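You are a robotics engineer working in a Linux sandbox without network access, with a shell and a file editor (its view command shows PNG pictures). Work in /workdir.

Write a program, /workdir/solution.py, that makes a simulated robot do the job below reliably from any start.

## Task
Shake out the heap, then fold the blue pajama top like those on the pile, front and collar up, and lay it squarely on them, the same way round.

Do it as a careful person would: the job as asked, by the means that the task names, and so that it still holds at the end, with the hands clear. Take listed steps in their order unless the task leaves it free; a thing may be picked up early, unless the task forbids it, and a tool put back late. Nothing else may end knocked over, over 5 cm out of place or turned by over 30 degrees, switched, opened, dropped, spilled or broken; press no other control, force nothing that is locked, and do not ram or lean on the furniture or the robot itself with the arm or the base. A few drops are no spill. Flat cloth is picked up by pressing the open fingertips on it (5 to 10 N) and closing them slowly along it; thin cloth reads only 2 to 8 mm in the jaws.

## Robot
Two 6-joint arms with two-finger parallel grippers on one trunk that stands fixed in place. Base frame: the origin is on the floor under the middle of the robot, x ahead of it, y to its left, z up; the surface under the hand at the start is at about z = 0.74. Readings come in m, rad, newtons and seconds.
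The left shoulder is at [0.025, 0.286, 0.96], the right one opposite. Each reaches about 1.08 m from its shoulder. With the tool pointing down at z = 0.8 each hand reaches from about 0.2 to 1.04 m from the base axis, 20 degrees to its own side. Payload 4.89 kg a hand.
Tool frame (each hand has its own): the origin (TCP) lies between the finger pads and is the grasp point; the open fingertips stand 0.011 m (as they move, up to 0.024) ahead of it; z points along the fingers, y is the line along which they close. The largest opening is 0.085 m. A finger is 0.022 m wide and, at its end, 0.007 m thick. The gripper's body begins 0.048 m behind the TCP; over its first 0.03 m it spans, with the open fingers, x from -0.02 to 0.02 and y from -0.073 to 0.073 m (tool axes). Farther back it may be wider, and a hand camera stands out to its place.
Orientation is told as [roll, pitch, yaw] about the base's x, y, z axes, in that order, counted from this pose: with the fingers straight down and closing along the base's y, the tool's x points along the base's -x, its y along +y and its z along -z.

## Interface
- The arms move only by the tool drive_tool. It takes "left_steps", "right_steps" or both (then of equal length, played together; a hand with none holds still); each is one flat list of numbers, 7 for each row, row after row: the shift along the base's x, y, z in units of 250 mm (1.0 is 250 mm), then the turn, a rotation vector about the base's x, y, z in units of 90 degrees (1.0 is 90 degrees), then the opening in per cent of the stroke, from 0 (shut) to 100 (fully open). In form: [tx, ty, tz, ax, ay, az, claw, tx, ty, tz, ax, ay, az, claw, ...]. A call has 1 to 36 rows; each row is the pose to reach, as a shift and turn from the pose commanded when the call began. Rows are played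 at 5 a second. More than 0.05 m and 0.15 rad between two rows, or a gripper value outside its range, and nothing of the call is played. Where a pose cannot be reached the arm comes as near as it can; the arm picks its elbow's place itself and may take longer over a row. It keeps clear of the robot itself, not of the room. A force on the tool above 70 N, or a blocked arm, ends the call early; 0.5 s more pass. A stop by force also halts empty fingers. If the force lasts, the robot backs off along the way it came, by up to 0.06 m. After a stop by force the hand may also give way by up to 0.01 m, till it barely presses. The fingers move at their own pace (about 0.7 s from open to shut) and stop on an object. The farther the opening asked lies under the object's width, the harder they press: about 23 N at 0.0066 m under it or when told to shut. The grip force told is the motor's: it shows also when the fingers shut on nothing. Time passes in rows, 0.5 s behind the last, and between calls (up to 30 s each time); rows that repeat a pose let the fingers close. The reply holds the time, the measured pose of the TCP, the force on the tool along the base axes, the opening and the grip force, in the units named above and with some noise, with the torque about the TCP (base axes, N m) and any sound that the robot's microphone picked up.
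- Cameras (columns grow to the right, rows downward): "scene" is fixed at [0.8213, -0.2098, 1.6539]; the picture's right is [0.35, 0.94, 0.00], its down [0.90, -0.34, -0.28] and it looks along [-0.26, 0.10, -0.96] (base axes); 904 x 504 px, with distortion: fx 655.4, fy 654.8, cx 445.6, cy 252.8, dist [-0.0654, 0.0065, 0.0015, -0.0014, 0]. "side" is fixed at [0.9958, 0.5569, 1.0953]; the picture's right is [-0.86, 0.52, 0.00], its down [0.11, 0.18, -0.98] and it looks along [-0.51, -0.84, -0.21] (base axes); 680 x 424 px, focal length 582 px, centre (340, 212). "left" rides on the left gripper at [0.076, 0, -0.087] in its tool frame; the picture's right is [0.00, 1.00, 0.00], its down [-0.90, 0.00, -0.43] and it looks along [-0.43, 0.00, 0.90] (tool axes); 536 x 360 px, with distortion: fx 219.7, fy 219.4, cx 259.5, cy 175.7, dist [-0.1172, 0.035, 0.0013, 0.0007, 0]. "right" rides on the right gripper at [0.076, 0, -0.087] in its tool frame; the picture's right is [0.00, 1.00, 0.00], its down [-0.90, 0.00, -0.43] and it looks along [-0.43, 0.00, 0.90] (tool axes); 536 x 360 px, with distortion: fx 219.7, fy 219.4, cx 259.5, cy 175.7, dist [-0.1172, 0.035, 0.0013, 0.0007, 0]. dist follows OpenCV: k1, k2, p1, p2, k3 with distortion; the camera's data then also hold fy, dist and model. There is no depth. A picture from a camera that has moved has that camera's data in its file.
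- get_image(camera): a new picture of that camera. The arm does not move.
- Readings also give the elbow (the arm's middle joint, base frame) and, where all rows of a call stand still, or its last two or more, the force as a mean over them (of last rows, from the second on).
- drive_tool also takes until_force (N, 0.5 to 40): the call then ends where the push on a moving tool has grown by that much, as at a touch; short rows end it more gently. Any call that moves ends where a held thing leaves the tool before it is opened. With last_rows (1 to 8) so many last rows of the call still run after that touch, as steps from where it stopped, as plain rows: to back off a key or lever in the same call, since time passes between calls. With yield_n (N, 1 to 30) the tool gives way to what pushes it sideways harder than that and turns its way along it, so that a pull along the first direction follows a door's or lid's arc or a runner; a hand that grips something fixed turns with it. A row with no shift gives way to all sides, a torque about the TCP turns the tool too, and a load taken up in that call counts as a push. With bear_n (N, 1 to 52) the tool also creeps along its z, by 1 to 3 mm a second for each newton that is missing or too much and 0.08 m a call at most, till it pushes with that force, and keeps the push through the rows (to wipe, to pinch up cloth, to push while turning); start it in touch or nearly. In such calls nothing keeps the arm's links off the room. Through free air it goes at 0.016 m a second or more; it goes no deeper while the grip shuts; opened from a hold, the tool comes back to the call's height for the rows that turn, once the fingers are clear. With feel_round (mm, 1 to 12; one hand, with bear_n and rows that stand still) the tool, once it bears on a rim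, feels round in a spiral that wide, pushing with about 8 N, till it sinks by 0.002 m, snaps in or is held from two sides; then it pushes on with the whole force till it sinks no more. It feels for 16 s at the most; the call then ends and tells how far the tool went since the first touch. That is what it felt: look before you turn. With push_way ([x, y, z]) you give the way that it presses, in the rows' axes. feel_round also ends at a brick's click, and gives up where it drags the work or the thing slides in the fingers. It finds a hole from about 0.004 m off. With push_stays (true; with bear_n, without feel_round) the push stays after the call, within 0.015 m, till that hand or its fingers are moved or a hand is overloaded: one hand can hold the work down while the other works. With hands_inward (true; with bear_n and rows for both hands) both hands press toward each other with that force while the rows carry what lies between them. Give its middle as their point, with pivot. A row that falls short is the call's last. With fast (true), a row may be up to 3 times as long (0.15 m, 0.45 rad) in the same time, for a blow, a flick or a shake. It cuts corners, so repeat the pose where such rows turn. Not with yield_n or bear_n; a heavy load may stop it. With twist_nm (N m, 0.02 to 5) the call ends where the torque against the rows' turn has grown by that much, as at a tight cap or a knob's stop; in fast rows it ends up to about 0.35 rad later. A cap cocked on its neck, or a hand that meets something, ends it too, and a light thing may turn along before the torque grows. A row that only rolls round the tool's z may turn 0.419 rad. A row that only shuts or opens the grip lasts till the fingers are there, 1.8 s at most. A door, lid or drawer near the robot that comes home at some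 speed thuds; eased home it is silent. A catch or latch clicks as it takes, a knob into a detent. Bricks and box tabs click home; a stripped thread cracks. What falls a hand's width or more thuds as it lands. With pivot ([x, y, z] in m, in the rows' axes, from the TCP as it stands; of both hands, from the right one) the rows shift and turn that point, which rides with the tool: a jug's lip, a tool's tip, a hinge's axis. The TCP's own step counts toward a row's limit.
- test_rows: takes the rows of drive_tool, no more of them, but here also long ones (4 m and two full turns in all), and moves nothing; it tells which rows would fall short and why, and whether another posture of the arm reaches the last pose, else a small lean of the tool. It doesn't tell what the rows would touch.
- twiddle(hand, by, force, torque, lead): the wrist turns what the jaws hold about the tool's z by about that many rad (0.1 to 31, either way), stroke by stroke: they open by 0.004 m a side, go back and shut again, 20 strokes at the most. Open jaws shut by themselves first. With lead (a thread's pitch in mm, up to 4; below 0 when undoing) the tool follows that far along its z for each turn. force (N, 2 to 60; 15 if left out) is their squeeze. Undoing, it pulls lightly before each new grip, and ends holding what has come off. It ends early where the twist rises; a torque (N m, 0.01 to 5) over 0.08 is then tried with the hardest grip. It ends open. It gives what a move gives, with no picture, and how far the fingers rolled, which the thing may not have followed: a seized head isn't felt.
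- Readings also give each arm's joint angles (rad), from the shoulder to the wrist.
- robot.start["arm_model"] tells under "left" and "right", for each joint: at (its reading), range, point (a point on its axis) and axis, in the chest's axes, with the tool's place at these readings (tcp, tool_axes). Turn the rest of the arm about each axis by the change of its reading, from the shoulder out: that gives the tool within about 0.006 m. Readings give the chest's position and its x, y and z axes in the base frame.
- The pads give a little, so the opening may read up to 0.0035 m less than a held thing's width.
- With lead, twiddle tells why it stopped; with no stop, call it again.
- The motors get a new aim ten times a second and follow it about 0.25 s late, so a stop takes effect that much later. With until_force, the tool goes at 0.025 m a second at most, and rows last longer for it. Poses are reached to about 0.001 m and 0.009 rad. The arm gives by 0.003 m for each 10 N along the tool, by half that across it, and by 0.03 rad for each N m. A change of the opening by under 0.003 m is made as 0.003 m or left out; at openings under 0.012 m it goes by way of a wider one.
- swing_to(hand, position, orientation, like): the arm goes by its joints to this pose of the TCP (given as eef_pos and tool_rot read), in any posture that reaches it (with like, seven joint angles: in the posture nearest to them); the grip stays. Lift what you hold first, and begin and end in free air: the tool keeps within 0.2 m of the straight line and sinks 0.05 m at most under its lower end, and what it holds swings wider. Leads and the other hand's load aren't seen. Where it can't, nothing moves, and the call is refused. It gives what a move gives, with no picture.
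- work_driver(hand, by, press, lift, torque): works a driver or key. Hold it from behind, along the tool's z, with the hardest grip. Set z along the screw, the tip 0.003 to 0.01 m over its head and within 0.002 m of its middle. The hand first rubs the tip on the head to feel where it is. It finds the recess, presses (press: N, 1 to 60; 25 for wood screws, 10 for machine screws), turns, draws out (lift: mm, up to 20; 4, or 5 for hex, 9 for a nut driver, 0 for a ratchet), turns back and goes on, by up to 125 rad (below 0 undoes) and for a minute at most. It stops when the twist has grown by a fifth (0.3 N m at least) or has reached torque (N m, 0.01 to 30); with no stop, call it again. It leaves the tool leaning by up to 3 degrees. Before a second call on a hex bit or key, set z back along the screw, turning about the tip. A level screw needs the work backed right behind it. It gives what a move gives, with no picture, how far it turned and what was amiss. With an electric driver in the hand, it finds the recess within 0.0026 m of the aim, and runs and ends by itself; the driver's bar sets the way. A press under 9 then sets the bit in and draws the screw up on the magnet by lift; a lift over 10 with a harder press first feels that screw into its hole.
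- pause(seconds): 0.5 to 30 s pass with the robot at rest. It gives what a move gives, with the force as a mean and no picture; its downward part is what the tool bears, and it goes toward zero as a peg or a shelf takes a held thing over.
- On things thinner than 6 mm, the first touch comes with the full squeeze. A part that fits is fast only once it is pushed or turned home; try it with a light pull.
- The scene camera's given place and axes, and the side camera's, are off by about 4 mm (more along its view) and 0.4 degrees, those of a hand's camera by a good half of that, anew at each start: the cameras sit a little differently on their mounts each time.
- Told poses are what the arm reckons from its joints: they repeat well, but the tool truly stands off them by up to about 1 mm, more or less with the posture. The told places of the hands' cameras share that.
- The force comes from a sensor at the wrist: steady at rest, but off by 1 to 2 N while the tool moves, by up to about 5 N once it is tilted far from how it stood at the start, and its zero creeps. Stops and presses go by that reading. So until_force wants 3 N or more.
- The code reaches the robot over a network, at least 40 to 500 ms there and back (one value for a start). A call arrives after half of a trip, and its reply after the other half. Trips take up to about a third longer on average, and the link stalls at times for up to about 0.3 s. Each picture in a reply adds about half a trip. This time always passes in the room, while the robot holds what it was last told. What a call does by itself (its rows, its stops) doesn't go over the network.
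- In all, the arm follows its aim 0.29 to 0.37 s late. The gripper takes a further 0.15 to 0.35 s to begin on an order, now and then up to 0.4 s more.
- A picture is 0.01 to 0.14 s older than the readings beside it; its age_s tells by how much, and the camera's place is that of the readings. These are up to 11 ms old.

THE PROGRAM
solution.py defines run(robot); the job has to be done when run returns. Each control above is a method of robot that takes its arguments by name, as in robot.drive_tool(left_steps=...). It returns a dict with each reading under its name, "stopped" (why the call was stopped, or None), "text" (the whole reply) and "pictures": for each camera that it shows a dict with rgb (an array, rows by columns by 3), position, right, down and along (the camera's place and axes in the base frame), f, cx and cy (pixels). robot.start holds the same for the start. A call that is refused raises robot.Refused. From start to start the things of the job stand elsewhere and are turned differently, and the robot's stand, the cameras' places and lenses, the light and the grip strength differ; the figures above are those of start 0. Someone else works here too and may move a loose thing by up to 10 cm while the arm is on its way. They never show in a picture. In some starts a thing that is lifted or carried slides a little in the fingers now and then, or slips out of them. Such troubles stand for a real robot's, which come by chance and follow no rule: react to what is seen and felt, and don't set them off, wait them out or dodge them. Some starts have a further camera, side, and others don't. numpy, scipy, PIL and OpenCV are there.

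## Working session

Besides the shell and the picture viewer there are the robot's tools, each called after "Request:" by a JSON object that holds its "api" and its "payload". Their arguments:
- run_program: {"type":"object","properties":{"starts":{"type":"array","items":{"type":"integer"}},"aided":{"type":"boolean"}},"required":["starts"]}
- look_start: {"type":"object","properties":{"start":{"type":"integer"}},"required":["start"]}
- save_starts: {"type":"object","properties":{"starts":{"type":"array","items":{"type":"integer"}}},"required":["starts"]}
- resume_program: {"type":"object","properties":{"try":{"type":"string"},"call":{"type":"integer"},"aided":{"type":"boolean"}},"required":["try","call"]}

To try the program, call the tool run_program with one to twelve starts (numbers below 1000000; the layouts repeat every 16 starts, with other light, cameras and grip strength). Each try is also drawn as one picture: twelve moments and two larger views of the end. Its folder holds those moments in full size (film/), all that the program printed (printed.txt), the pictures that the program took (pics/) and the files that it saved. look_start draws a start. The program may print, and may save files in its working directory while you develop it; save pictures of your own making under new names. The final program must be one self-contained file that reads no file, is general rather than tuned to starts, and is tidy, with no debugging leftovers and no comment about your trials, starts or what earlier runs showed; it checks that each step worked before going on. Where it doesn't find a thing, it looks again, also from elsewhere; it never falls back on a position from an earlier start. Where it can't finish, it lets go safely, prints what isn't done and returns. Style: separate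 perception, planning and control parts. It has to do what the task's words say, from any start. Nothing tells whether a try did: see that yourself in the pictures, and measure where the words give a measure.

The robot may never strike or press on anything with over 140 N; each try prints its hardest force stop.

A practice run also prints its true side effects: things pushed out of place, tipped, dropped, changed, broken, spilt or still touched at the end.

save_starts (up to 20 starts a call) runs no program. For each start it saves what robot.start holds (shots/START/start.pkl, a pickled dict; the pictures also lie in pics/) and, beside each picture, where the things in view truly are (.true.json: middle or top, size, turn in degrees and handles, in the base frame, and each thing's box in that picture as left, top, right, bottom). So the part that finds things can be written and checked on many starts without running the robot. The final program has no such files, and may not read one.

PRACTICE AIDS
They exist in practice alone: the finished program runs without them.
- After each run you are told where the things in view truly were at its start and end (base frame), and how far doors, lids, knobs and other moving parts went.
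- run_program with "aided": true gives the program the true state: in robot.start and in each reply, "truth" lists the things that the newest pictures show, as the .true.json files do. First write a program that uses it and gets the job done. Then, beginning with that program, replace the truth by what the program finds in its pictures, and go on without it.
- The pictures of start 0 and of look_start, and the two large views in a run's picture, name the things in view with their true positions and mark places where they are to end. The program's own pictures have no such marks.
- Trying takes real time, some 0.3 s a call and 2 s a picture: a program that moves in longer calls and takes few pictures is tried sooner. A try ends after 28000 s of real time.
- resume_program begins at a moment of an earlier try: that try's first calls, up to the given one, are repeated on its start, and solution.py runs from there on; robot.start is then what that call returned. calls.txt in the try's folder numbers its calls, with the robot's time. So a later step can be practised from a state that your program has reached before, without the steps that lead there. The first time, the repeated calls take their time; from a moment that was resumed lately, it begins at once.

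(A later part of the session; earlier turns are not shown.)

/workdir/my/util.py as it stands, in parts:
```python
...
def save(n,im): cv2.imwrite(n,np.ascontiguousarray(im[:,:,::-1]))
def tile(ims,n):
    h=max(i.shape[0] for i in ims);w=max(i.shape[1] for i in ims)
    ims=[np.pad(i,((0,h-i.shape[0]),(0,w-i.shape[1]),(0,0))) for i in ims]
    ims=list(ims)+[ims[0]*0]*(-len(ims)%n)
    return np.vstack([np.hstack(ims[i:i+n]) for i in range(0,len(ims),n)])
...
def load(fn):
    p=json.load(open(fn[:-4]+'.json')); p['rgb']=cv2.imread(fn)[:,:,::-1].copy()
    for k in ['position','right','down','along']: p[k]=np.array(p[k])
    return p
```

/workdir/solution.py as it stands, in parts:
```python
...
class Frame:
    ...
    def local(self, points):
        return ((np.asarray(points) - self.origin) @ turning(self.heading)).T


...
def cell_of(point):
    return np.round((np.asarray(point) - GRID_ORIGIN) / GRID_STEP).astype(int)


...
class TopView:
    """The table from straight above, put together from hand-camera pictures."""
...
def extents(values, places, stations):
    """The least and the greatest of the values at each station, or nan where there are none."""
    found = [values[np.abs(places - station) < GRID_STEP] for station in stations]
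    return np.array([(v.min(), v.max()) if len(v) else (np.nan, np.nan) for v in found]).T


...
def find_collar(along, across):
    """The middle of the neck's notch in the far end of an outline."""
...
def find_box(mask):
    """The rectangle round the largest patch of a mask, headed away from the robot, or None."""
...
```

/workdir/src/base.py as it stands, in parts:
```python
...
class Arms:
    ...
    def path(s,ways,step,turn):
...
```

Request:
{"api": "run_program", "payload": {"starts": [60,61,62,63,64,68,69,70,71,72,74,75]}}

```text
start 60: the program ran to its end; ended at 203 s after 85 calls; force stops 0; side effects: none; picture: runs/024_start60/film.png
truly, at the start (base frame, m): blue pajama top middle [0.751, -0.139, 0.772], its own corners (two of the hem, then the upper outer ends) [[0.77, -0.2, 0.741], [0.748, -0.128, 0.741], [0.794, -0.026, 0.741], [0.834, -0.155, 0.741]], the middle of its top edge [0.828, -0.048, 0.743], 18% lying open; folded pink pajama top middle [0.732, -0.518, 0.771], turned -112.0 degrees; folded green pajama top middle [0.727, -0.522, 0.75], turned -114.0 degrees
truly, at the end (base frame, m): blue pajama top middle [0.71, -0.507, 0.796], its own corners (two of the hem, then the upper outer ends) [[0.813, -0.502, 0.808], [0.781, -0.6, 0.788], [0.76, -0.537, 0.793], [0.767, -0.511, 0.793]], the middle of its top edge [0.819, -0.553, 0.783], 28% lying open; folded pink pajama top middle [0.72, -0.507, 0.771], turned -115.0 degrees; folded green pajama top middle [0.722, -0.508, 0.75], turned -115.0 degrees
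The top lies folded on the pile.

start 61: the program ran to its end; ended at 239 s after 83 calls; force stops 0; side effects: none; picture: runs/024_start61/film.png
truly, at the start (base frame, m): blue pajama top middle [0.76, -0.125, 0.77], its own corners (two of the hem, then the upper outer ends) [[0.799, -0.195, 0.742], [0.788, -0.113, 0.745], [0.83, -0.074, 0.741], [0.734, -0.226, 0.741]], the middle of its top edge [0.709, -0.037, 0.749], 18% lying open; folded pink pajama top middle [0.704, -0.471, 0.771], turned -92.0 degrees; folded green pajama top middle [0.701, -0.481, 0.75], turned -94.0 degrees
truly, at the end (base frame, m): blue pajama top middle [0.69, -0.461, 0.796], its own corners (two of the hem, then the upper outer ends) [[0.799, -0.4, 0.783], [0.809, -0.528, 0.788], [0.737, -0.473, 0.791], [0.731, -0.455, 0.786]], the middle of its top edge [0.81, -0.467, 0.783], 28% lying open; folded pink pajama top middle [0.699, -0.463, 0.771], turned -93.0 degrees; folded green pajama top middle [0.698, -0.467, 0.75], turned -94.0 degrees
The top lies folded on the pile.

start 62: the program ran to its end; ended at 691 s after 245 calls; force stops 0; side effects: none; picture: runs/024_start62/film.png
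truly, at the start (base frame, m): blue pajama top middle [0.762, -0.119, 0.77], its own corners (two of the hem, then the upper outer ends) [[0.841, -0.128, 0.742], [0.768, -0.089, 0.745], [0.761, -0.032, 0.741], [0.829, -0.199, 0.741]], the middle of its top edge [0.661, -0.109, 0.749], 18% lying open; folded pink pajama top middle [0.79, -0.556, 0.771], turned -117.0 degrees; folded green pajama top middle [0.784, -0.558, 0.75], turned -120.0 degrees
truly, at the end (base frame, m): blue pajama top middle [0.778, -0.542, 0.795], its own corners (two of the hem, then the upper outer ends) [[0.921, -0.546, 0.783], [0.826, -0.633, 0.796], [0.829, -0.582, 0.789], [0.827, -0.541, 0.786]], the middle of its top edge [0.88, -0.605, 0.783], 29% lying open; folded pink pajama top middle [0.788, -0.545, 0.771], turned -119.0 degrees; folded green pajama top middle [0.791, -0.544, 0.75], turned -121.0 degrees
Shaking out was cut short: the top slipped out of a hand
The top will be folded again: its size is not the pile's
The top lies folded on the pile.

start 63: the program ran to its end; ended at 562 s after 213 calls; force stops 0; side effects: none; picture: runs/024_start63/film.png
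truly, at the start (base frame, m): blue pajama top middle [0.737, -0.114, 0.772], its own corners (two of the hem, then the upper outer ends) [[0.674, -0.126, 0.741], [0.748, -0.113, 0.741], [0.843, -0.17, 0.741], [0.711, -0.194, 0.741]], the middle of its top edge [0.817, -0.201, 0.743], 18% lying open; folded pink pajama top middle [0.705, -0.464, 0.771], turned -83.0 degrees; folded green pajama top middle [0.707, -0.467, 0.75], turned -86.0 degrees
truly, at the end (base frame, m): blue pajama top middle [0.694, -0.455, 0.795], its own corners (two of the hem, then the upper outer ends) [[0.791, -0.418, 0.8], [0.815, -0.501, 0.788], [0.724, -0.429, 0.805], [0.736, -0.395, 0.791]], the middle of its top edge [0.815, -0.454, 0.784], 28% lying open; folded pink pajama top middle [0.703, -0.455, 0.771], turned -86.0 degrees; folded green pajama top middle [0.707, -0.455, 0.75], turned -88.0 degrees
Shaking out was cut short: a pinch came up empty
Folding was cut short: an arm fell short
Shaking out was cut short: a pinch came up empty
The top will be folded again: its size is not the pile's, the front is not smooth
The top lies folded on the pile.

start 64: the program ran to its end; ended at 206 s after 78 calls; force stops 0; side effects: none; picture: runs/024_start64/film.png
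truly, at the start (base frame, m): blue pajama top middle [0.736, -0.118, 0.772], its own corners (two of the hem, then the upper outer ends) [[0.676, -0.141, 0.741], [0.747, -0.114, 0.741], [0.851, -0.151, 0.741], [0.727, -0.201, 0.741]], the middle of its top edge [0.832, -0.187, 0.743], 18% lying open; folded pink pajama top middle [0.748, -0.623, 0.771], turned -77.0 degrees; folded green pajama top middle [0.751, -0.625, 0.75], turned -80.0 degrees
truly, at the end (base frame, m): blue pajama top middle [0.748, -0.619, 0.793], its own corners (two of the hem, then the upper outer ends) [[0.865, -0.524, 0.78], [0.871, -0.675, 0.789], [0.807, -0.576, 0.791], [0.787, -0.635, 0.788]], the middle of its top edge [0.86, -0.586, 0.787], 28% lying open; folded pink pajama top middle [0.751, -0.616, 0.771], turned -80.0 degrees; folded green pajama top middle [0.753, -0.613, 0.75], turned -81.0 degrees
The top lies folded on the pile.

start 68: the program ran to its end; ended at 247 s after 109 calls; force stops 0; side effects: none; picture: runs/024_start68/film.png
truly, at the start (base frame, m): blue pajama top middle [0.808, 0.111, 0.772], its own corners (two of the hem, then the upper outer ends) [[0.846, 0.059, 0.741], [0.801, 0.12, 0.741], [0.81, 0.231, 0.741], [0.891, 0.123, 0.741]], the middle of its top edge [0.85, 0.222, 0.743], 18% lying open; folded pink pajama top middle [0.787, -0.29, 0.771], turned -81.0 degrees; folded green pajama top middle [0.79, -0.292, 0.75], turned -84.0 degrees
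truly, at the end (base frame, m): blue pajama top middle [0.764, -0.286, 0.794], its own corners (two of the hem, then the upper outer ends) [[0.885, -0.219, 0.789], [0.892, -0.368, 0.781], [0.815, -0.301, 0.79], [0.801, -0.279, 0.786]], the middle of its top edge [0.886, -0.282, 0.787], 29% lying open; folded pink pajama top middle [0.771, -0.285, 0.771], turned -85.0 degrees; folded green pajama top middle [0.779, -0.28, 0.75], turned -86.0 degrees
The top lies folded on the pile.

start 69: the program ran to its end; ended at 216 s after 85 calls; force stops 0; side effects: none; picture: runs/024_start69/film.png
truly, at the start (base frame, m): blue pajama top middle [0.76, -0.125, 0.77], its own corners (two of the hem, then the upper outer ends) [[0.797, -0.196, 0.742], [0.788, -0.114, 0.745], [0.831, -0.076, 0.741], [0.731, -0.226, 0.741]], the middle of its top edge [0.712, -0.036, 0.749], 17% lying open; folded pink pajama top middle [0.844, -0.563, 0.771], turned -95.0 degrees; folded green pajama top middle [0.841, -0.576, 0.75], turned -97.0 degrees
truly, at the end (base frame, m): blue pajama top middle [0.842, -0.555, 0.795], its own corners (two of the hem, then the upper outer ends) [[0.941, -0.512, 0.81], [0.963, -0.642, 0.786], [0.874, -0.536, 0.795], [0.867, -0.584, 0.787]], the middle of its top edge [0.957, -0.564, 0.788], 27% lying open
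The top lies folded on the pile.

start 70: the program ran to its end; ended at 433 s after 153 calls; force stops 0; side effects: none; picture: runs/024_start70/film.png
truly, at the start (base frame, m): blue pajama top middle [0.788, -0.279, 0.772], its own corners (two of the hem, then the upper outer ends) [[0.751, -0.331, 0.741], [0.795, -0.27, 0.741], [0.902, -0.242, 0.741], [0.826, -0.353, 0.741]], the middle of its top edge [0.907, -0.283, 0.743], 18% lying open
truly, at the end (base frame, m): blue pajama top middle [0.786, -0.61, 0.795], its own corners (two of the hem, then the upper outer ends) [[0.91, -0.519, 0.791], [0.89, -0.661, 0.786], [0.845, -0.567, 0.803], [0.81, -0.638, 0.798]], the middle of its top edge [0.904, -0.592, 0.783], 29% lying open; folded pink pajama top middle [0.794, -0.602, 0.771], turned -88.0 degrees
The top lies folded on the pile.

start 71: the program ran to its end; ended at 235 s after 88 calls; force stops 0; side effects: none; picture: runs/024_start71/film.png
truly, at the start (base frame, m): blue pajama top middle [0.736, -0.025, 0.772], its own corners (two of the hem, then the upper outer ends) [[0.69, -0.069, 0.741], [0.745, -0.018, 0.741], [0.856, -0.013, 0.741], [0.759, -0.106, 0.741]], the middle of its top edge [0.852, -0.053, 0.743], 18% lying open
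truly, at the end (base frame, m): blue pajama top middle [0.826, -0.471, 0.795], its own corners (two of the hem, then the upper outer ends) [[0.952, -0.418, 0.783], [0.932, -0.532, 0.785], [0.893, -0.438, 0.797], [0.853, -0.456, 0.789]], the middle of its top edge [0.946, -0.472, 0.784], 27% lying open; folded pink pajama top middle [0.833, -0.471, 0.771], turned -97.0 degrees; folded green pajama top middle [0.837, -0.479, 0.75], turned -98.0 degrees
The top lies folded on the pile.

start 72: the program ran to its end; ended at 551 s after 229 calls; force stops 0; side effects: none; picture: runs/024_start72/film.png
truly, at the start (base frame, m): blue pajama top middle [0.801, 0.035, 0.77], its own corners (two of the hem, then the upper outer ends) [[0.777, 0.112, 0.742], [0.771, 0.029, 0.745], [0.722, -0.001, 0.741], [0.847, 0.13, 0.741]], the middle of its top edge [0.833, -0.061, 0.749], 17% lying open; folded pink pajama top middle [0.894, -0.389, 0.771], turned -79.0 degrees; folded green pajama top middle [0.896, -0.391, 0.75], turned -82.0 degrees
truly, at the end (base frame, m): blue pajama top middle [0.87, -0.385, 0.795], its own corners (two of the hem, then the upper outer ends) [[0.956, -0.32, 0.789], [0.975, -0.424, 0.797], [0.918, -0.363, 0.805], [0.906, -0.394, 0.791]], the middle of its top edge [0.994, -0.374, 0.783], 29% lying open
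The top will be folded again: its size is not the pile's
Shaking out was cut short: stopped in row 6 (left hand): the held thing left the tool; the commanded pose is now the measured one
The top lies folded on the pile.

start 74: the program ran to its end; ended at 202 s after 85 calls; force stops 0; side effects: none; picture: runs/024_start74/film.png
truly, at the start (base frame, m): blue pajama top middle [0.748, -0.119, 0.77], its own corners (two of the hem, then the upper outer ends) [[0.678, -0.08, 0.742], [0.731, -0.144, 0.745], [0.716, -0.199, 0.741], [0.716, -0.019, 0.741]], the middle of its top edge [0.838, -0.166, 0.749], 18% lying open; folded pink pajama top middle [0.786, -0.621, 0.771], turned -88.0 degrees; folded green pajama top middle [0.784, -0.629, 0.75], turned -91.0 degrees
truly, at the end (base frame, m): blue pajama top middle [0.778, -0.612, 0.795], its own corners (two of the hem, then the upper outer ends) [[0.894, -0.542, 0.789], [0.898, -0.689, 0.797], [0.834, -0.607, 0.787], [0.824, -0.608, 0.786]], the middle of its top edge [0.897, -0.612, 0.785], 28% lying open; folded pink pajama top middle [0.79, -0.613, 0.771], turned -92.0 degrees
The top lies folded on the pile.

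start 75: the program ran to its end; ended at 443 s after 170 calls; force stops 0; side effects: none; picture: runs/024_start75/film.png
truly, at the start (base frame, m): blue pajama top middle [0.756, -0.139, 0.772], its own corners (two of the hem, then the upper outer ends) [[0.791, -0.193, 0.741], [0.751, -0.13, 0.741], [0.767, -0.02, 0.741], [0.84, -0.132, 0.741]], the middle of its top edge [0.806, -0.031, 0.743], 18% lying open; folded pink pajama top middle [0.789, -0.543, 0.771], turned -97.0 degrees; folded green pajama top middle [0.786, -0.557, 0.75], turned -99.0 degrees
truly, at the end (base frame, m): blue pajama top middle [0.775, -0.531, 0.795], its own corners (two of the hem, then the upper outer ends) [[0.871, -0.502, 0.799], [0.859, -0.604, 0.801], [0.844, -0.528, 0.789], [0.831, -0.496, 0.795]], the middle of its top edge [0.893, -0.56, 0.783], 29% lying open; folded pink pajama top middle [0.783, -0.532, 0.771], turned -100.0 degrees; folded green pajama top middle [0.787, -0.542, 0.75], turned -101.0 degrees
The top will be folded again: the collar is not in the middle
The top lies folded on the pile.
```

```bash
cd /workdir; ls; ls runs | grep 024; ls runs/024_start60 runs/024_start60/pics | tail -40; cat my/t3.py; cat my/rv.py
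```

```text
__pycache__
my
new
pics
runs
shots
solution.py
src
start0
024_start60
024_start61
024_start62
024_start63
024_start64
024_start68
024_start69
024_start70
024_start71
024_start72
024_start74
024_start75
028_left.json
028_left.png
029_right.json
029_right.png
038_left.json
038_left.png
039_right.json
039_right.png
048_left.json
048_left.png
049_right.json
049_right.png
055_left.json
055_left.png
056_right.json
056_right.png
062_left.json
062_left.png
063_right.json
063_right.png
065_right.json
065_right.png
071_right.json
071_right.png
077_right.json
077_right.png
080_left.json
080_left.png
081_right.json
081_right.png
089_right.json
089_right.png
091_right.json
091_right.png
097_right.json
097_right.png
103_right.json
103_right.png
105_right.json
105_right.png
from rv import *
S.log=lambda *a:print('     ',*[np.round(x,3).tolist() if isinstance(x,(np.ndarray,float)) else x for x in a[:8]],end='') if 'size' in a[0] or 'packet' in a[0] else None
ims=[]
for d in sorted(map(os.path.basename,glob.glob('/workdir/runs/023_start*'))):
    L=open(f'/workdir/runs/{d}/log.txt').read().split('\n');top=float([l for l in L if l.startswith('edge')][0].split()[-1])
    boxes=[(i,eval(re.sub(r'\] ',r'],',l[6:]).replace(', ',',').replace(' ',','))) for i,l in enumerate(L) if l.startswith('  box')]
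    size=boxes[0][1][2:]
    i,c=[(i,int(re.findall(r'#(\d+)',l)[0])) for i,l in enumerate(L) if ' laid ' in l][-1]
    b=[b for j,b in boxes if j<i][-1]
    print(d,end='');print(S.packet_faults(S.TopView([pic(d,c)],top+0.012),S.Box(S.Frame(b[0],b[1]),*size)))
    c=events(d,['pile'])[-1][1];b=boxes[-1][1];v=S.TopView([pic(d,c)],top+0.012)
    print('    after  ',end='');print(S.packet_faults(v,S.Box(S.Frame(b[0],b[1]),*size)))
    k=S.cell_of(b[0]);ims.append(cv2.resize(cv2.getRectSubPix(np.clip(v.image,0,255).astype(np.uint8),(190,170),(float(k[1]),float(k[0]))),None,fx=2,fy=2,interpolation=cv2.INTER_CUBIC))
    cv2.putText(ims[-1],d[-2:],(2,14),0,0.5,(255,255,255),1)
util.save('/workdir/my/m0.png',util.tile(ims,4))
# views of a run, rebuilt from its pictures
import sys,os,re,glob
sys.path.insert(0,'/workdir/my');sys.path.insert(0,'/workdir');os.makedirs('/tmp/fk',exist_ok=True);os.chdir('/tmp/fk')
import numpy as np,cv2,util,solution as S
def pic(d,call):
    calls=[l.split() for l in open(f'/workdir/runs/{d}/calls.txt') if l[0].isdigit()]
    ims=[int(c[0]) for c in calls if c[-1]=='get_image']
    fs=[f for f in sorted(glob.glob(f'/workdir/runs/{d}/pics/*.png')) if not os.path.basename(f).startswith('000_')]
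    assert len(fs)==len(ims),(len(fs),len(ims))
    return util.load(fs[ims.index(call)])
def events(d,tag):
    out=[]
    for l in open(f'/workdir/runs/{d}/log.txt'):
        m=re.match(r'v(\d+) (\w+) #(\d+)',l)
        if m and m[2] in tag: out.append((m[2],int(m[3])))
    return out
```

```bash
cd /workdir; cat runs/024_start60/printed.txt; tail -5 runs/024_start60/calls.txt; ls runs/024_start60; grep -n "^def \|^class " solution.py; sed -n '/^def packet_faults/,/^def /p;/^def find_box/,/^def /p' solution.py
```

```text
The top lies folded on the pile.
81 199.2 s drive_tool
82 199.3 s get_image
83 200.5 s drive_tool
84 200.6 s get_image
85 202.7 s drive_tool
calls.txt
film
film.png
pics
printed.txt
solution.py
29:def unit(v):
33:def angle_of(v):
37:def direction(angle):
41:def left_of(v):
45:def turning(angle):
49:def wrap(angle):
53:def distance(p, q):
57:class Frame:
72:class Mishap(Exception):
76:class Unfinished(Exception):
96:def points_of(mask):
100:def cell_of(point):
104:def shrunk(mask, metres):
109:def grown(mask, metres):
113:def largest_patch(mask):
123:def rectify(picture, z):
144:class TopView:
175:def find_table_edge(view):
194:def outline_corners(mask, radius=0.024):
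205:def sharp_tips(corners):
213:def corner_near(corners, point, within):
229:class ShapeFitter:
325:def extents(values, places, stations):
336:def find_collar(along, across):
349:class Upright:
409:def find_box(mask):
421:def collar_is_at_far_end(view, box):
434:def outside_box(box, points):
440:def pink_beside(view, box, margin):
446:def motif_shown(view):
455:def flat_faults(top, lenience):
473:def strip_faults(strip, pile):
486:def packet_faults(view, pile):
535:def bearing(hand, point):
539:def easy_yaw(hand, point):
543:def stretch(hand, position, axis):
551:def tipped(angle, toward):
556:def facing(yaw, tilt=0.0):
560:def leaned(hand, position, rotation, least=0.0, most=1.5, reach=REACH):
569:def aim_at(hand, point, z, rotation, opening=None, least=0.0):
574:def tips_over(point, z, rotation, opening):
582:def viewpoint(x, y, z=1.17):
586:def parked(hand):
590:def can_pinch(hand, point, yaw, tilt):
595:def plan_grip(hand, point, closing, inward, opening, slack):
609:def tip_grip(hand, tip):
613:def hem_grip(hand, corner, other):
620:def arms_keep_clear(points):
627:def pinch_path(grips, z, slowly):
645:def release_path(opening, hands=HANDS):
649:def shake_path(still, jerked, times):
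653:class Workplace:
739:def slack_span(lay):
744:class Spreader:
799:def side_grips(top, side, pile):
816:def side_fold_path(top, side, grips):
850:def plan_halving(strip, pile, pile_top):
888:def plan_push(pile, goal, tolerance):
908:def push_paths(pile, push):
929:def station_beside(strip, pile, edge):
941:class Arms:
1062:class Job:
1357:def run(robot):
def find_box(mask):
    """The rectangle round the largest patch of a mask, headed away from the robot, or None."""
    points = points_of(largest_patch(mask))
    if len(points) * GRID_STEP**2 < 0.02:
        return None
    centre, (length, width), degrees = cv2.minAreaRect(np.float32(points))
    quarters = round(degrees / 90)
    if quarters % 2:
        length, width = width, length
    return Box(Frame(centre, np.radians(degrees - 90 * quarters)), length, width)


def collar_is_at_far_end(view, box):
def packet_faults(view, pile):
    """What is amiss with the folded top as it lies on the pile."""
    if view.area < 0.02 or (largest_patch(view.pink) & view.pink).sum() * GRID_STEP**2 > 0.008:
        return ["it is not on the pile"]
    along, across = pile.frame.local(view.points)
    collar = find_collar(along, across)
    stations = np.arange(-0.1, 0.101, 0.004)
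    near, far = np.nan_to_num(extents(along, across, stations))
    right, left = np.nan_to_num(extents(across, along, stations))
    typical, edges = np.percentile([far, -near, left, -right], [50, 80], axis=1)
    outermost = np.array([along.max(), -along.min(), across.max(), -across.min()])
    wanted = np.repeat([pile.length, pile.width], 2) / 2 + EDGE_ROUNDING
    shortfall, excess = np.reshape([wanted - typical, outermost - wanted], (2, 2, 2)).sum(2)
    faults = {
        "its edges miss the pile's": np.abs(edges - wanted).max() > 0.021 or pink_beside(view, pile, 0.018) > 0.0005,
        "its size is not the pile's": max(*shortfall, *excess) > 0.025,
        "something sticks out": (outermost - edges).max() > 0.015,
        "it is not square": view.area < 0.85 * edges[:2].sum() * edges[2:].sum(),
        "the collar is not in the middle": collar.misfit > 0.007 or abs(collar.across) > 0.022,
        "the front is not smooth": view.motif_area < 0.0027,
    }
    return [fault for fault, found in faults.items() if found]


# ======================================================================================
# Planning
# ======================================================================================

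# Where a hand is to be; None leaves that part as it is. The opening is in metres.
Aim = namedtuple("Aim", "position rotation opening", defaults=(None, None, None))
# Aims by hand, and the longest step of a row on the way there. With no aims it is a short halt.
Waypoint = namedtuple("Waypoint", "aims step", defaults=(0.11,))
HALT = Waypoint({})
# A pinch; inward is the heading from there into the cloth.
Grip = namedtuple("Grip", "point yaw tilt opening inward cost", defaults=(0.0, 0.0))
# Two pinches, and how the top is then spread and laid down. A hand moving toward the robot
# leaves the rest of the top beyond the held edge; moving away, it leaves it on the near side.
# The slant is the angle by which the left hand is held above the right.
Lay = namedtuple("Lay", "name grips depth widest toward end_x slant")

SHOULDER = {hand: np.array([0.06, 0.42 * SIDE[hand], 0.96]) for hand in HANDS}
# How far from the shoulder the wrist can go, and the fingertips when they lean outward.
REACH, FARTHEST = 0.795, 1.055
DOWN = np.array([0.0, 0.0, -1.0])
# The outermost points of the gripper's body and of its camera, in the tool's frame.
HAND_BULK = ([[x, y, -0.048] for x in (-0.02, 0.02) for y in (-0.073, 0.073)]
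             + [[0.095, y, -0.075] for y in (-0.02, 0.02)])


def bearing(hand, point):
```

```bash
cd /workdir; cat > my/t4.py <<'E'
from rv import *
ims=[]
for d in sorted(glob.glob('/workdir/runs/024_start*')):
    f=sorted(glob.glob(d+'/pics/*.png'))[-1]
    p=util.load(f)
    v=S.TopView([p],0.794)
    b=S.find_box(v.cloth)
    al,ac=b.frame.local(v.points)
    st=np.arange(-0.1,0.101,0.004)
    near,far=np.nan_to_num(S.extents(al,ac,st));r,l=np.nan_to_num(S.extents(ac,al,st))
    print(d[-2:],os.path.basename(f),'box',round(b.length,3),round(b.width,3),'median size',round(np.median(far)-np.median(near),3),round(np.median(l)-np.median(r),3),'collar',round(S.find_collar(al,ac).across,3),'pink cm2',round(v.pink.sum()*S.GRID_STEP**2*1e4,1))
    k=S.cell_of(b.frame.origin if hasattr(b.frame,'origin') else b.frame.centre)
    ims.append(cv2.resize(cv2.getRectSubPix(np.clip(v.image,0,255).astype(np.uint8),(190,170),(float(k[1]),float(k[0]))),None,fx=2,fy=2,interpolation=cv2.INTER_CUBIC))
    cv2.putText(ims[-1],d[-2:],(2,14),0,0.5,(255,255,255),1)
util.save('/workdir/my/m0.png',util.tile(ims,4))
E
sed -n 57,70p solution.py; cd my && python3 t4.py; cd ..; cmp solution.py runs/024_start60/solution.py && echo same; for d in runs/024_start*; do echo $d; cat $d/printed.txt; done
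```

```text
class Frame:
    """A place and heading on the table: along runs toward the collar, across to the left of that."""

    def __init__(self, origin, heading):
        self.origin, self.heading = np.array(origin, float), float(heading)
        self.along = direction(heading)
        self.across = left_of(self.along)

    def point(self, along, across=0.0):
        return self.origin + along * self.along + across * self.across

    def local(self, points):
        return ((np.asarray(points) - self.origin) @ turning(self.heading)).T

60 105_right.png box 0.245 0.221 median size 0.237 0.212 collar 0.004 pink cm2 0.0
61 107_right.png box 0.246 0.22 median size 0.236 0.21 collar -0.008 pink cm2 0.0
62 285_right.png box 0.246 0.23 median size 0.236 0.222 collar -0.008 pink cm2 0.0
63 250_right.png box 0.243 0.22 median size 0.231 0.207 collar -0.004 pink cm2 0.0
64 098_right.png box 0.242 0.223 median size 0.232 0.207 collar 0.012 pink cm2 0.0
68 133_right.png box 0.246 0.229 median size 0.232 0.212 collar -0.008 pink cm2 0.0
69 107_right.png box 0.232 0.214 median size 0.22 0.201 collar 0.008 pink cm2 0.0
70 186_right.png box 0.242 0.224 median size 0.23 0.214 collar 0.016 pink cm2 0.0
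71 111_right.png box 0.24 0.215 median size 0.233 0.196 collar 0.012 pink cm2 0.0
72 269_right.png box 0.245 0.233 median size 0.234 0.217 collar -0.004 pink cm2 0.0
74 106_right.png box 0.243 0.235 median size 0.229 0.219 collar -0.0 pink cm2 0.0
75 204_right.png box 0.242 0.231 median size 0.232 0.219 collar -0.008 pink cm2 0.0
same
runs/024_start60
The top lies folded on the pile.
runs/024_start61
The top lies folded on the pile.
runs/024_start62
Shaking out was cut short: the top slipped out of a hand
The top will be folded again: its size is not the pile's
The top lies folded on the pile.
runs/024_start63
Shaking out was cut short: a pinch came up empty
Folding was cut short: an arm fell short
Shaking out was cut short: a pinch came up empty
The top will be folded again: its size is not the pile's, the front is not smooth
The top lies folded on the pile.
runs/024_start64
The top lies folded on the pile.
runs/024_start68
The top lies folded on the pile.
runs/024_start69
The top lies folded on the pile.
runs/024_start70
The top lies folded on the pile.
runs/024_start71
The top lies folded on the pile.
runs/024_start72
The top will be folded again: its size is not the pile's
Shaking out was cut short: stopped in row 6 (left hand): the held thing left the tool; the commanded pose is now the measured one
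The top lies folded on the pile.
runs/024_start74
The top lies folded on the pile.
runs/024_start75
The top will be folded again: the collar is not in the middle
The top lies folded on the pile.
```

View /workdir/my/m0.png

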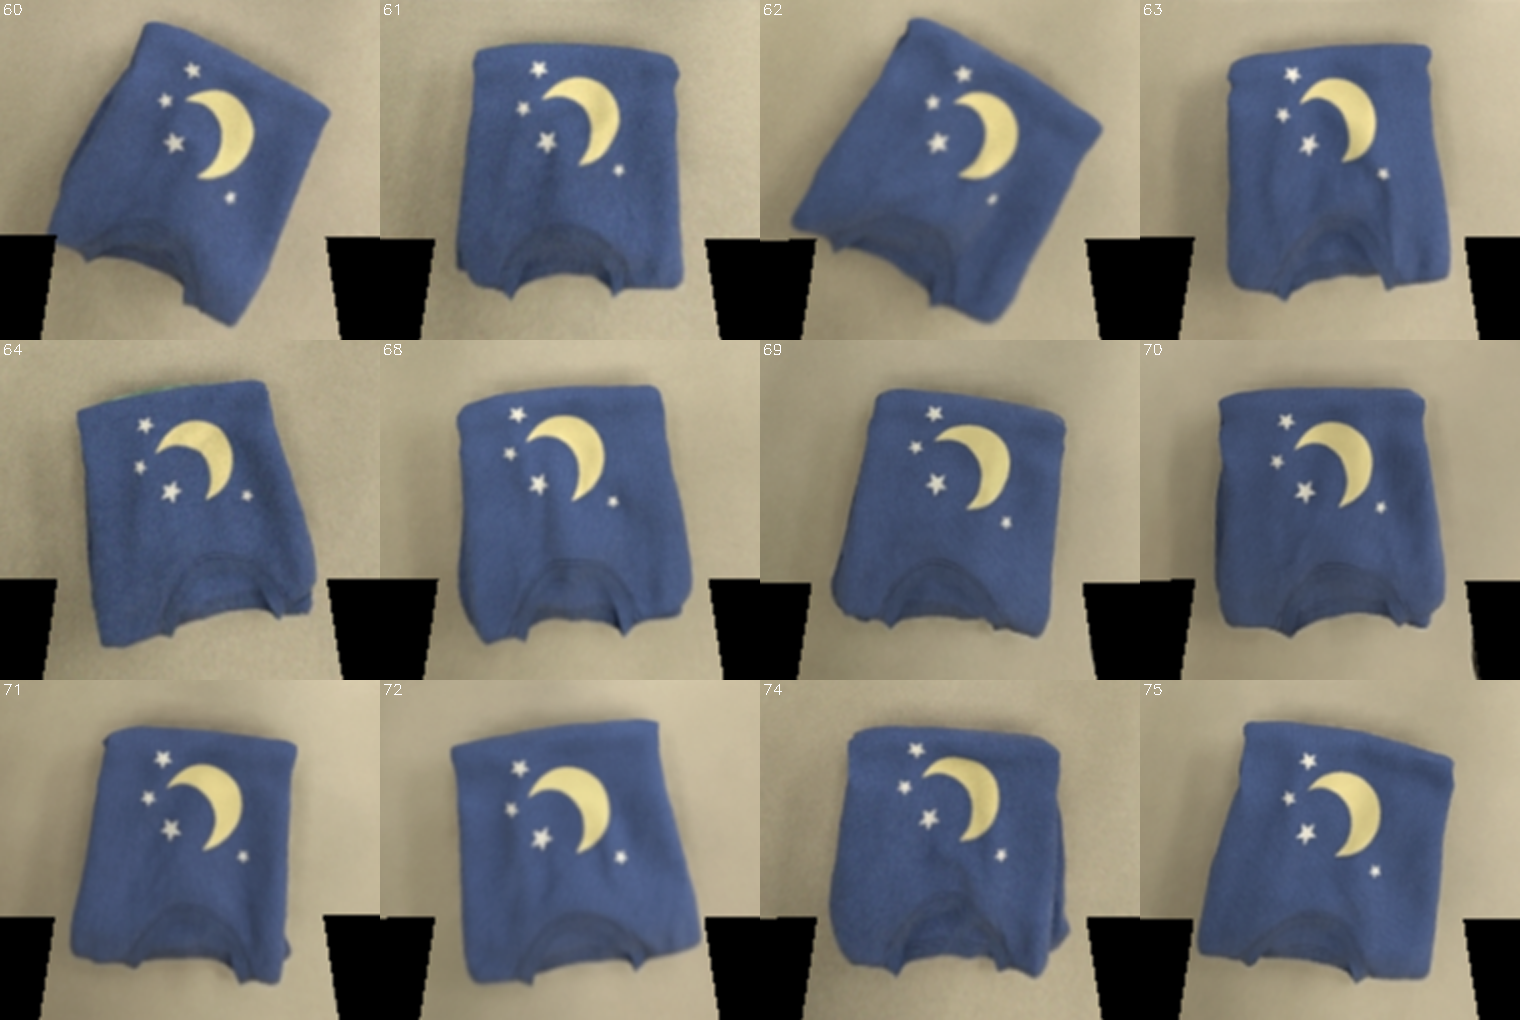

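View /workdir/runs/024_start63/film.png

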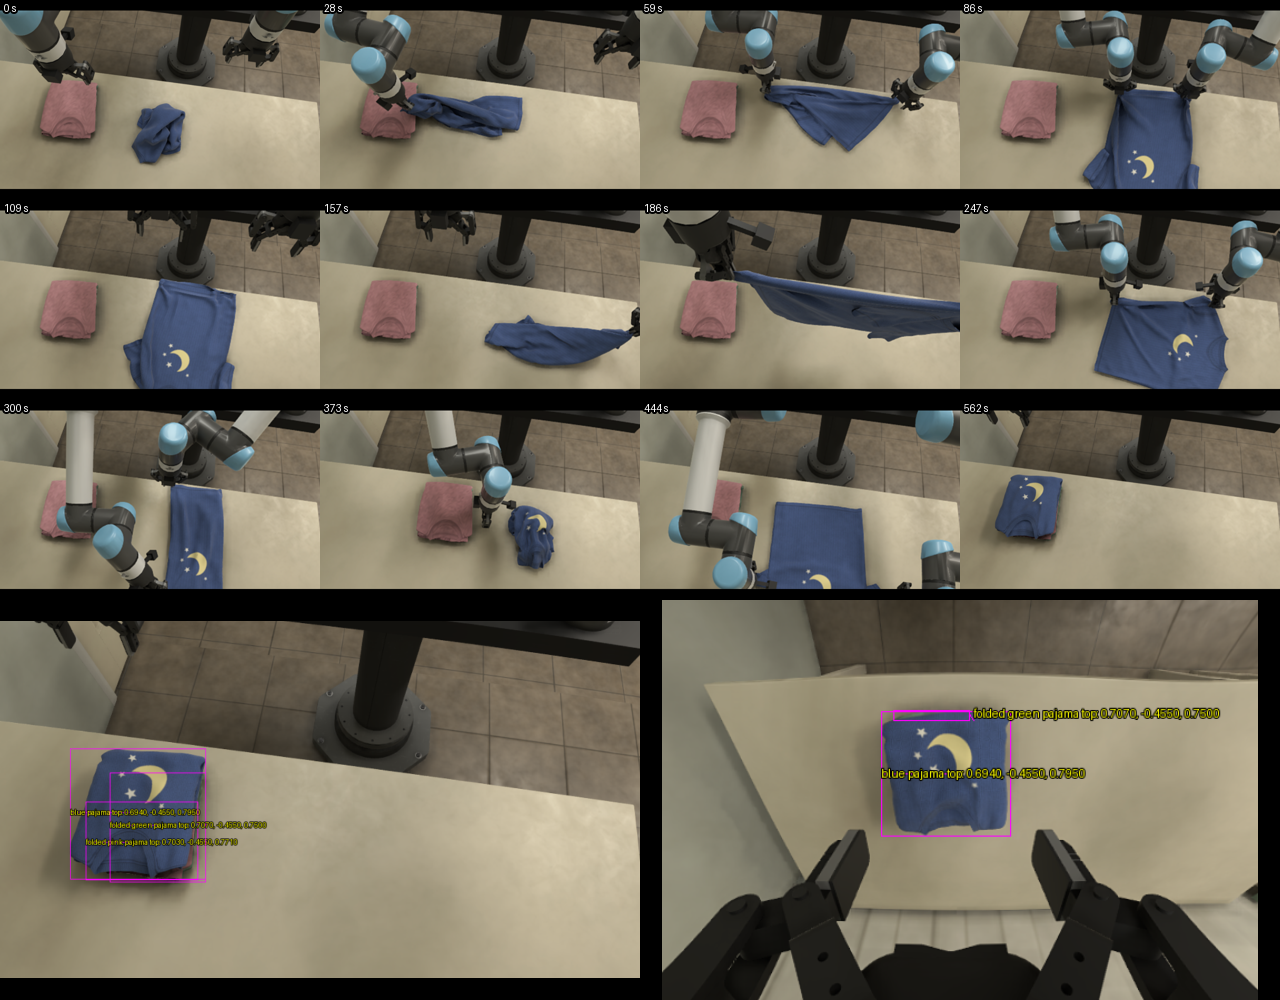

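```bash
cd /workdir; python3 -m pyflakes solution.py 2>&1 | head; grep -n "open(\|imwrite\|pickle\|truth\|np.save\|log(" solution.py; sed -n 1,28p solution.py; sed -n 1290,1366p solution.py
```

```text
python3.13: No module named pyflakes
181:        level = np.log(cv2.GaussianBlur(image.astype(np.float32), (0, 0), 1.2).sum(-1) + 20)
423:    level = np.log(view.image.sum(-1) + 20)
"""Shakes out the blue pajama top, folds it like those on the pile and lays it on them.

The top is opened by hanging it from its corners until it lies front up with the hem toward the
robot. Its sides are folded under, and it is lifted at its middle, which halves it. It only stays
square when both hands lay it down, so the pile is slid within reach of both for that moment and
then slid back to where it stood.
"""
from collections import namedtuple

import cv2
import numpy as np
from scipy.optimize import minimize
from scipy.spatial.transform import Rotation
from scipy.stats import theilslopes

HANDS = ("left", "right")
SIDE = {"left": 1, "right": -1}
OTHER = {"left": "right", "right": "left"}
TABLE_Z = 0.74
OPEN = 0.085
# Seconds after which nothing more is tried, and how many must be left to undo a faulty fold.
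TIME_ALLOWED = 1500
TIME_FOR_A_FOLD = 700
NOT_FOLDED = "the top is not shaken out, folded and laid on the pile"

cv2.setNumThreads(1)


        self.arms.move([Waypoint({"right": aim_at("right", point, self.pile_top + 0.45, facing(grip.yaw))}, 0.07)])
        self.let_go()
        self.locate_pile(pile.frame.origin)

    # ---- Folding ----

    def fold_sides(self, top):
        """Folds each side under, and again if it still sticks out."""
        for side in (1, -1):
            for _ in range(3):
                grips = side_grips(top, side, self.place.pile)
                if grips is None:
                    raise Mishap("the shoulder is out of reach")
                self.arms.pinch(grips, slowly=True)
                self.arms.move(side_fold_path(top, side, grips))
                top = top.followed(self.survey(), -side)
                if not top.is_evident():
                    raise Mishap("the top came out of shape")
                if (side * top.across).max() < self.place.pile.width / 2 + 0.022:
                    break
        return top

    def check_strip(self, top):
        strip = top.between_sides()
        faults = strip_faults(strip, self.place.pile)
        if faults:
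            raise Mishap(", ".join(faults))
        return strip

    def lay_on_pile(self, strip):
        """Halves the strip and lays it on the pile; returns what is amiss with the result."""
        self.locate_pile(self.place.pile.frame.origin)
        self.slide_pile(station_beside(strip, self.place.pile, self.place.edge), 0.025)
        view = self.survey()
        strip, pile = self.check_strip(Upright.through_collar(view)), self.place.pile
        grips, path = plan_halving(strip, pile, self.pile_top)
        self.arms.pinch(grips, slowly=True)
        self.arms.move(path)
        self.arms.go_free({"left": parked("left")})
        return packet_faults(self.look_at_packet(), pile)

    def do(self):
        self.get_bearings()
        while True:
            try:
                strip = self.check_strip(self.fold_sides(self.shake_out()))
                self.undone = self.lay_on_pile(strip)
                if not self.undone or self.arms.reading["time"] > TIME_ALLOWED - TIME_FOR_A_FOLD:
                    return
                print("The top will be folded again:", ", ".join(self.undone))
                self.undone = [NOT_FOLDED]
            except Mishap as mishap:
                print("Folding was cut short:", mishap)
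                self.let_go()

    def tidy_up(self):
        """Leaves the pile where it stood, and the hands empty and clear."""
        if self.place is None:
            return
        if any(self.arms.holds(hand) for hand in HANDS):
            self.let_go()
        if self.pile_is_away:
            self.return_pile(self.lies_on_pile(self.look_at_packet()))
            self.undone = self.undone or packet_faults(self.look_at_packet(), self.place.pile)
        self.arms.go_free({hand: parked(hand) for hand in HANDS})


def run(robot):
    job = Job(robot)
    for stage in (job.do, job.tidy_up):
        try:
            stage()
        except (Mishap, Unfinished) as trouble:
            job.undone.append(str(trouble))
    if job.pile_is_away:
        job.undone.append("the pile is not back in its place")
    print("Not done: " + "; ".join(job.undone) if job.undone else "The top lies folded on the pile.")
```

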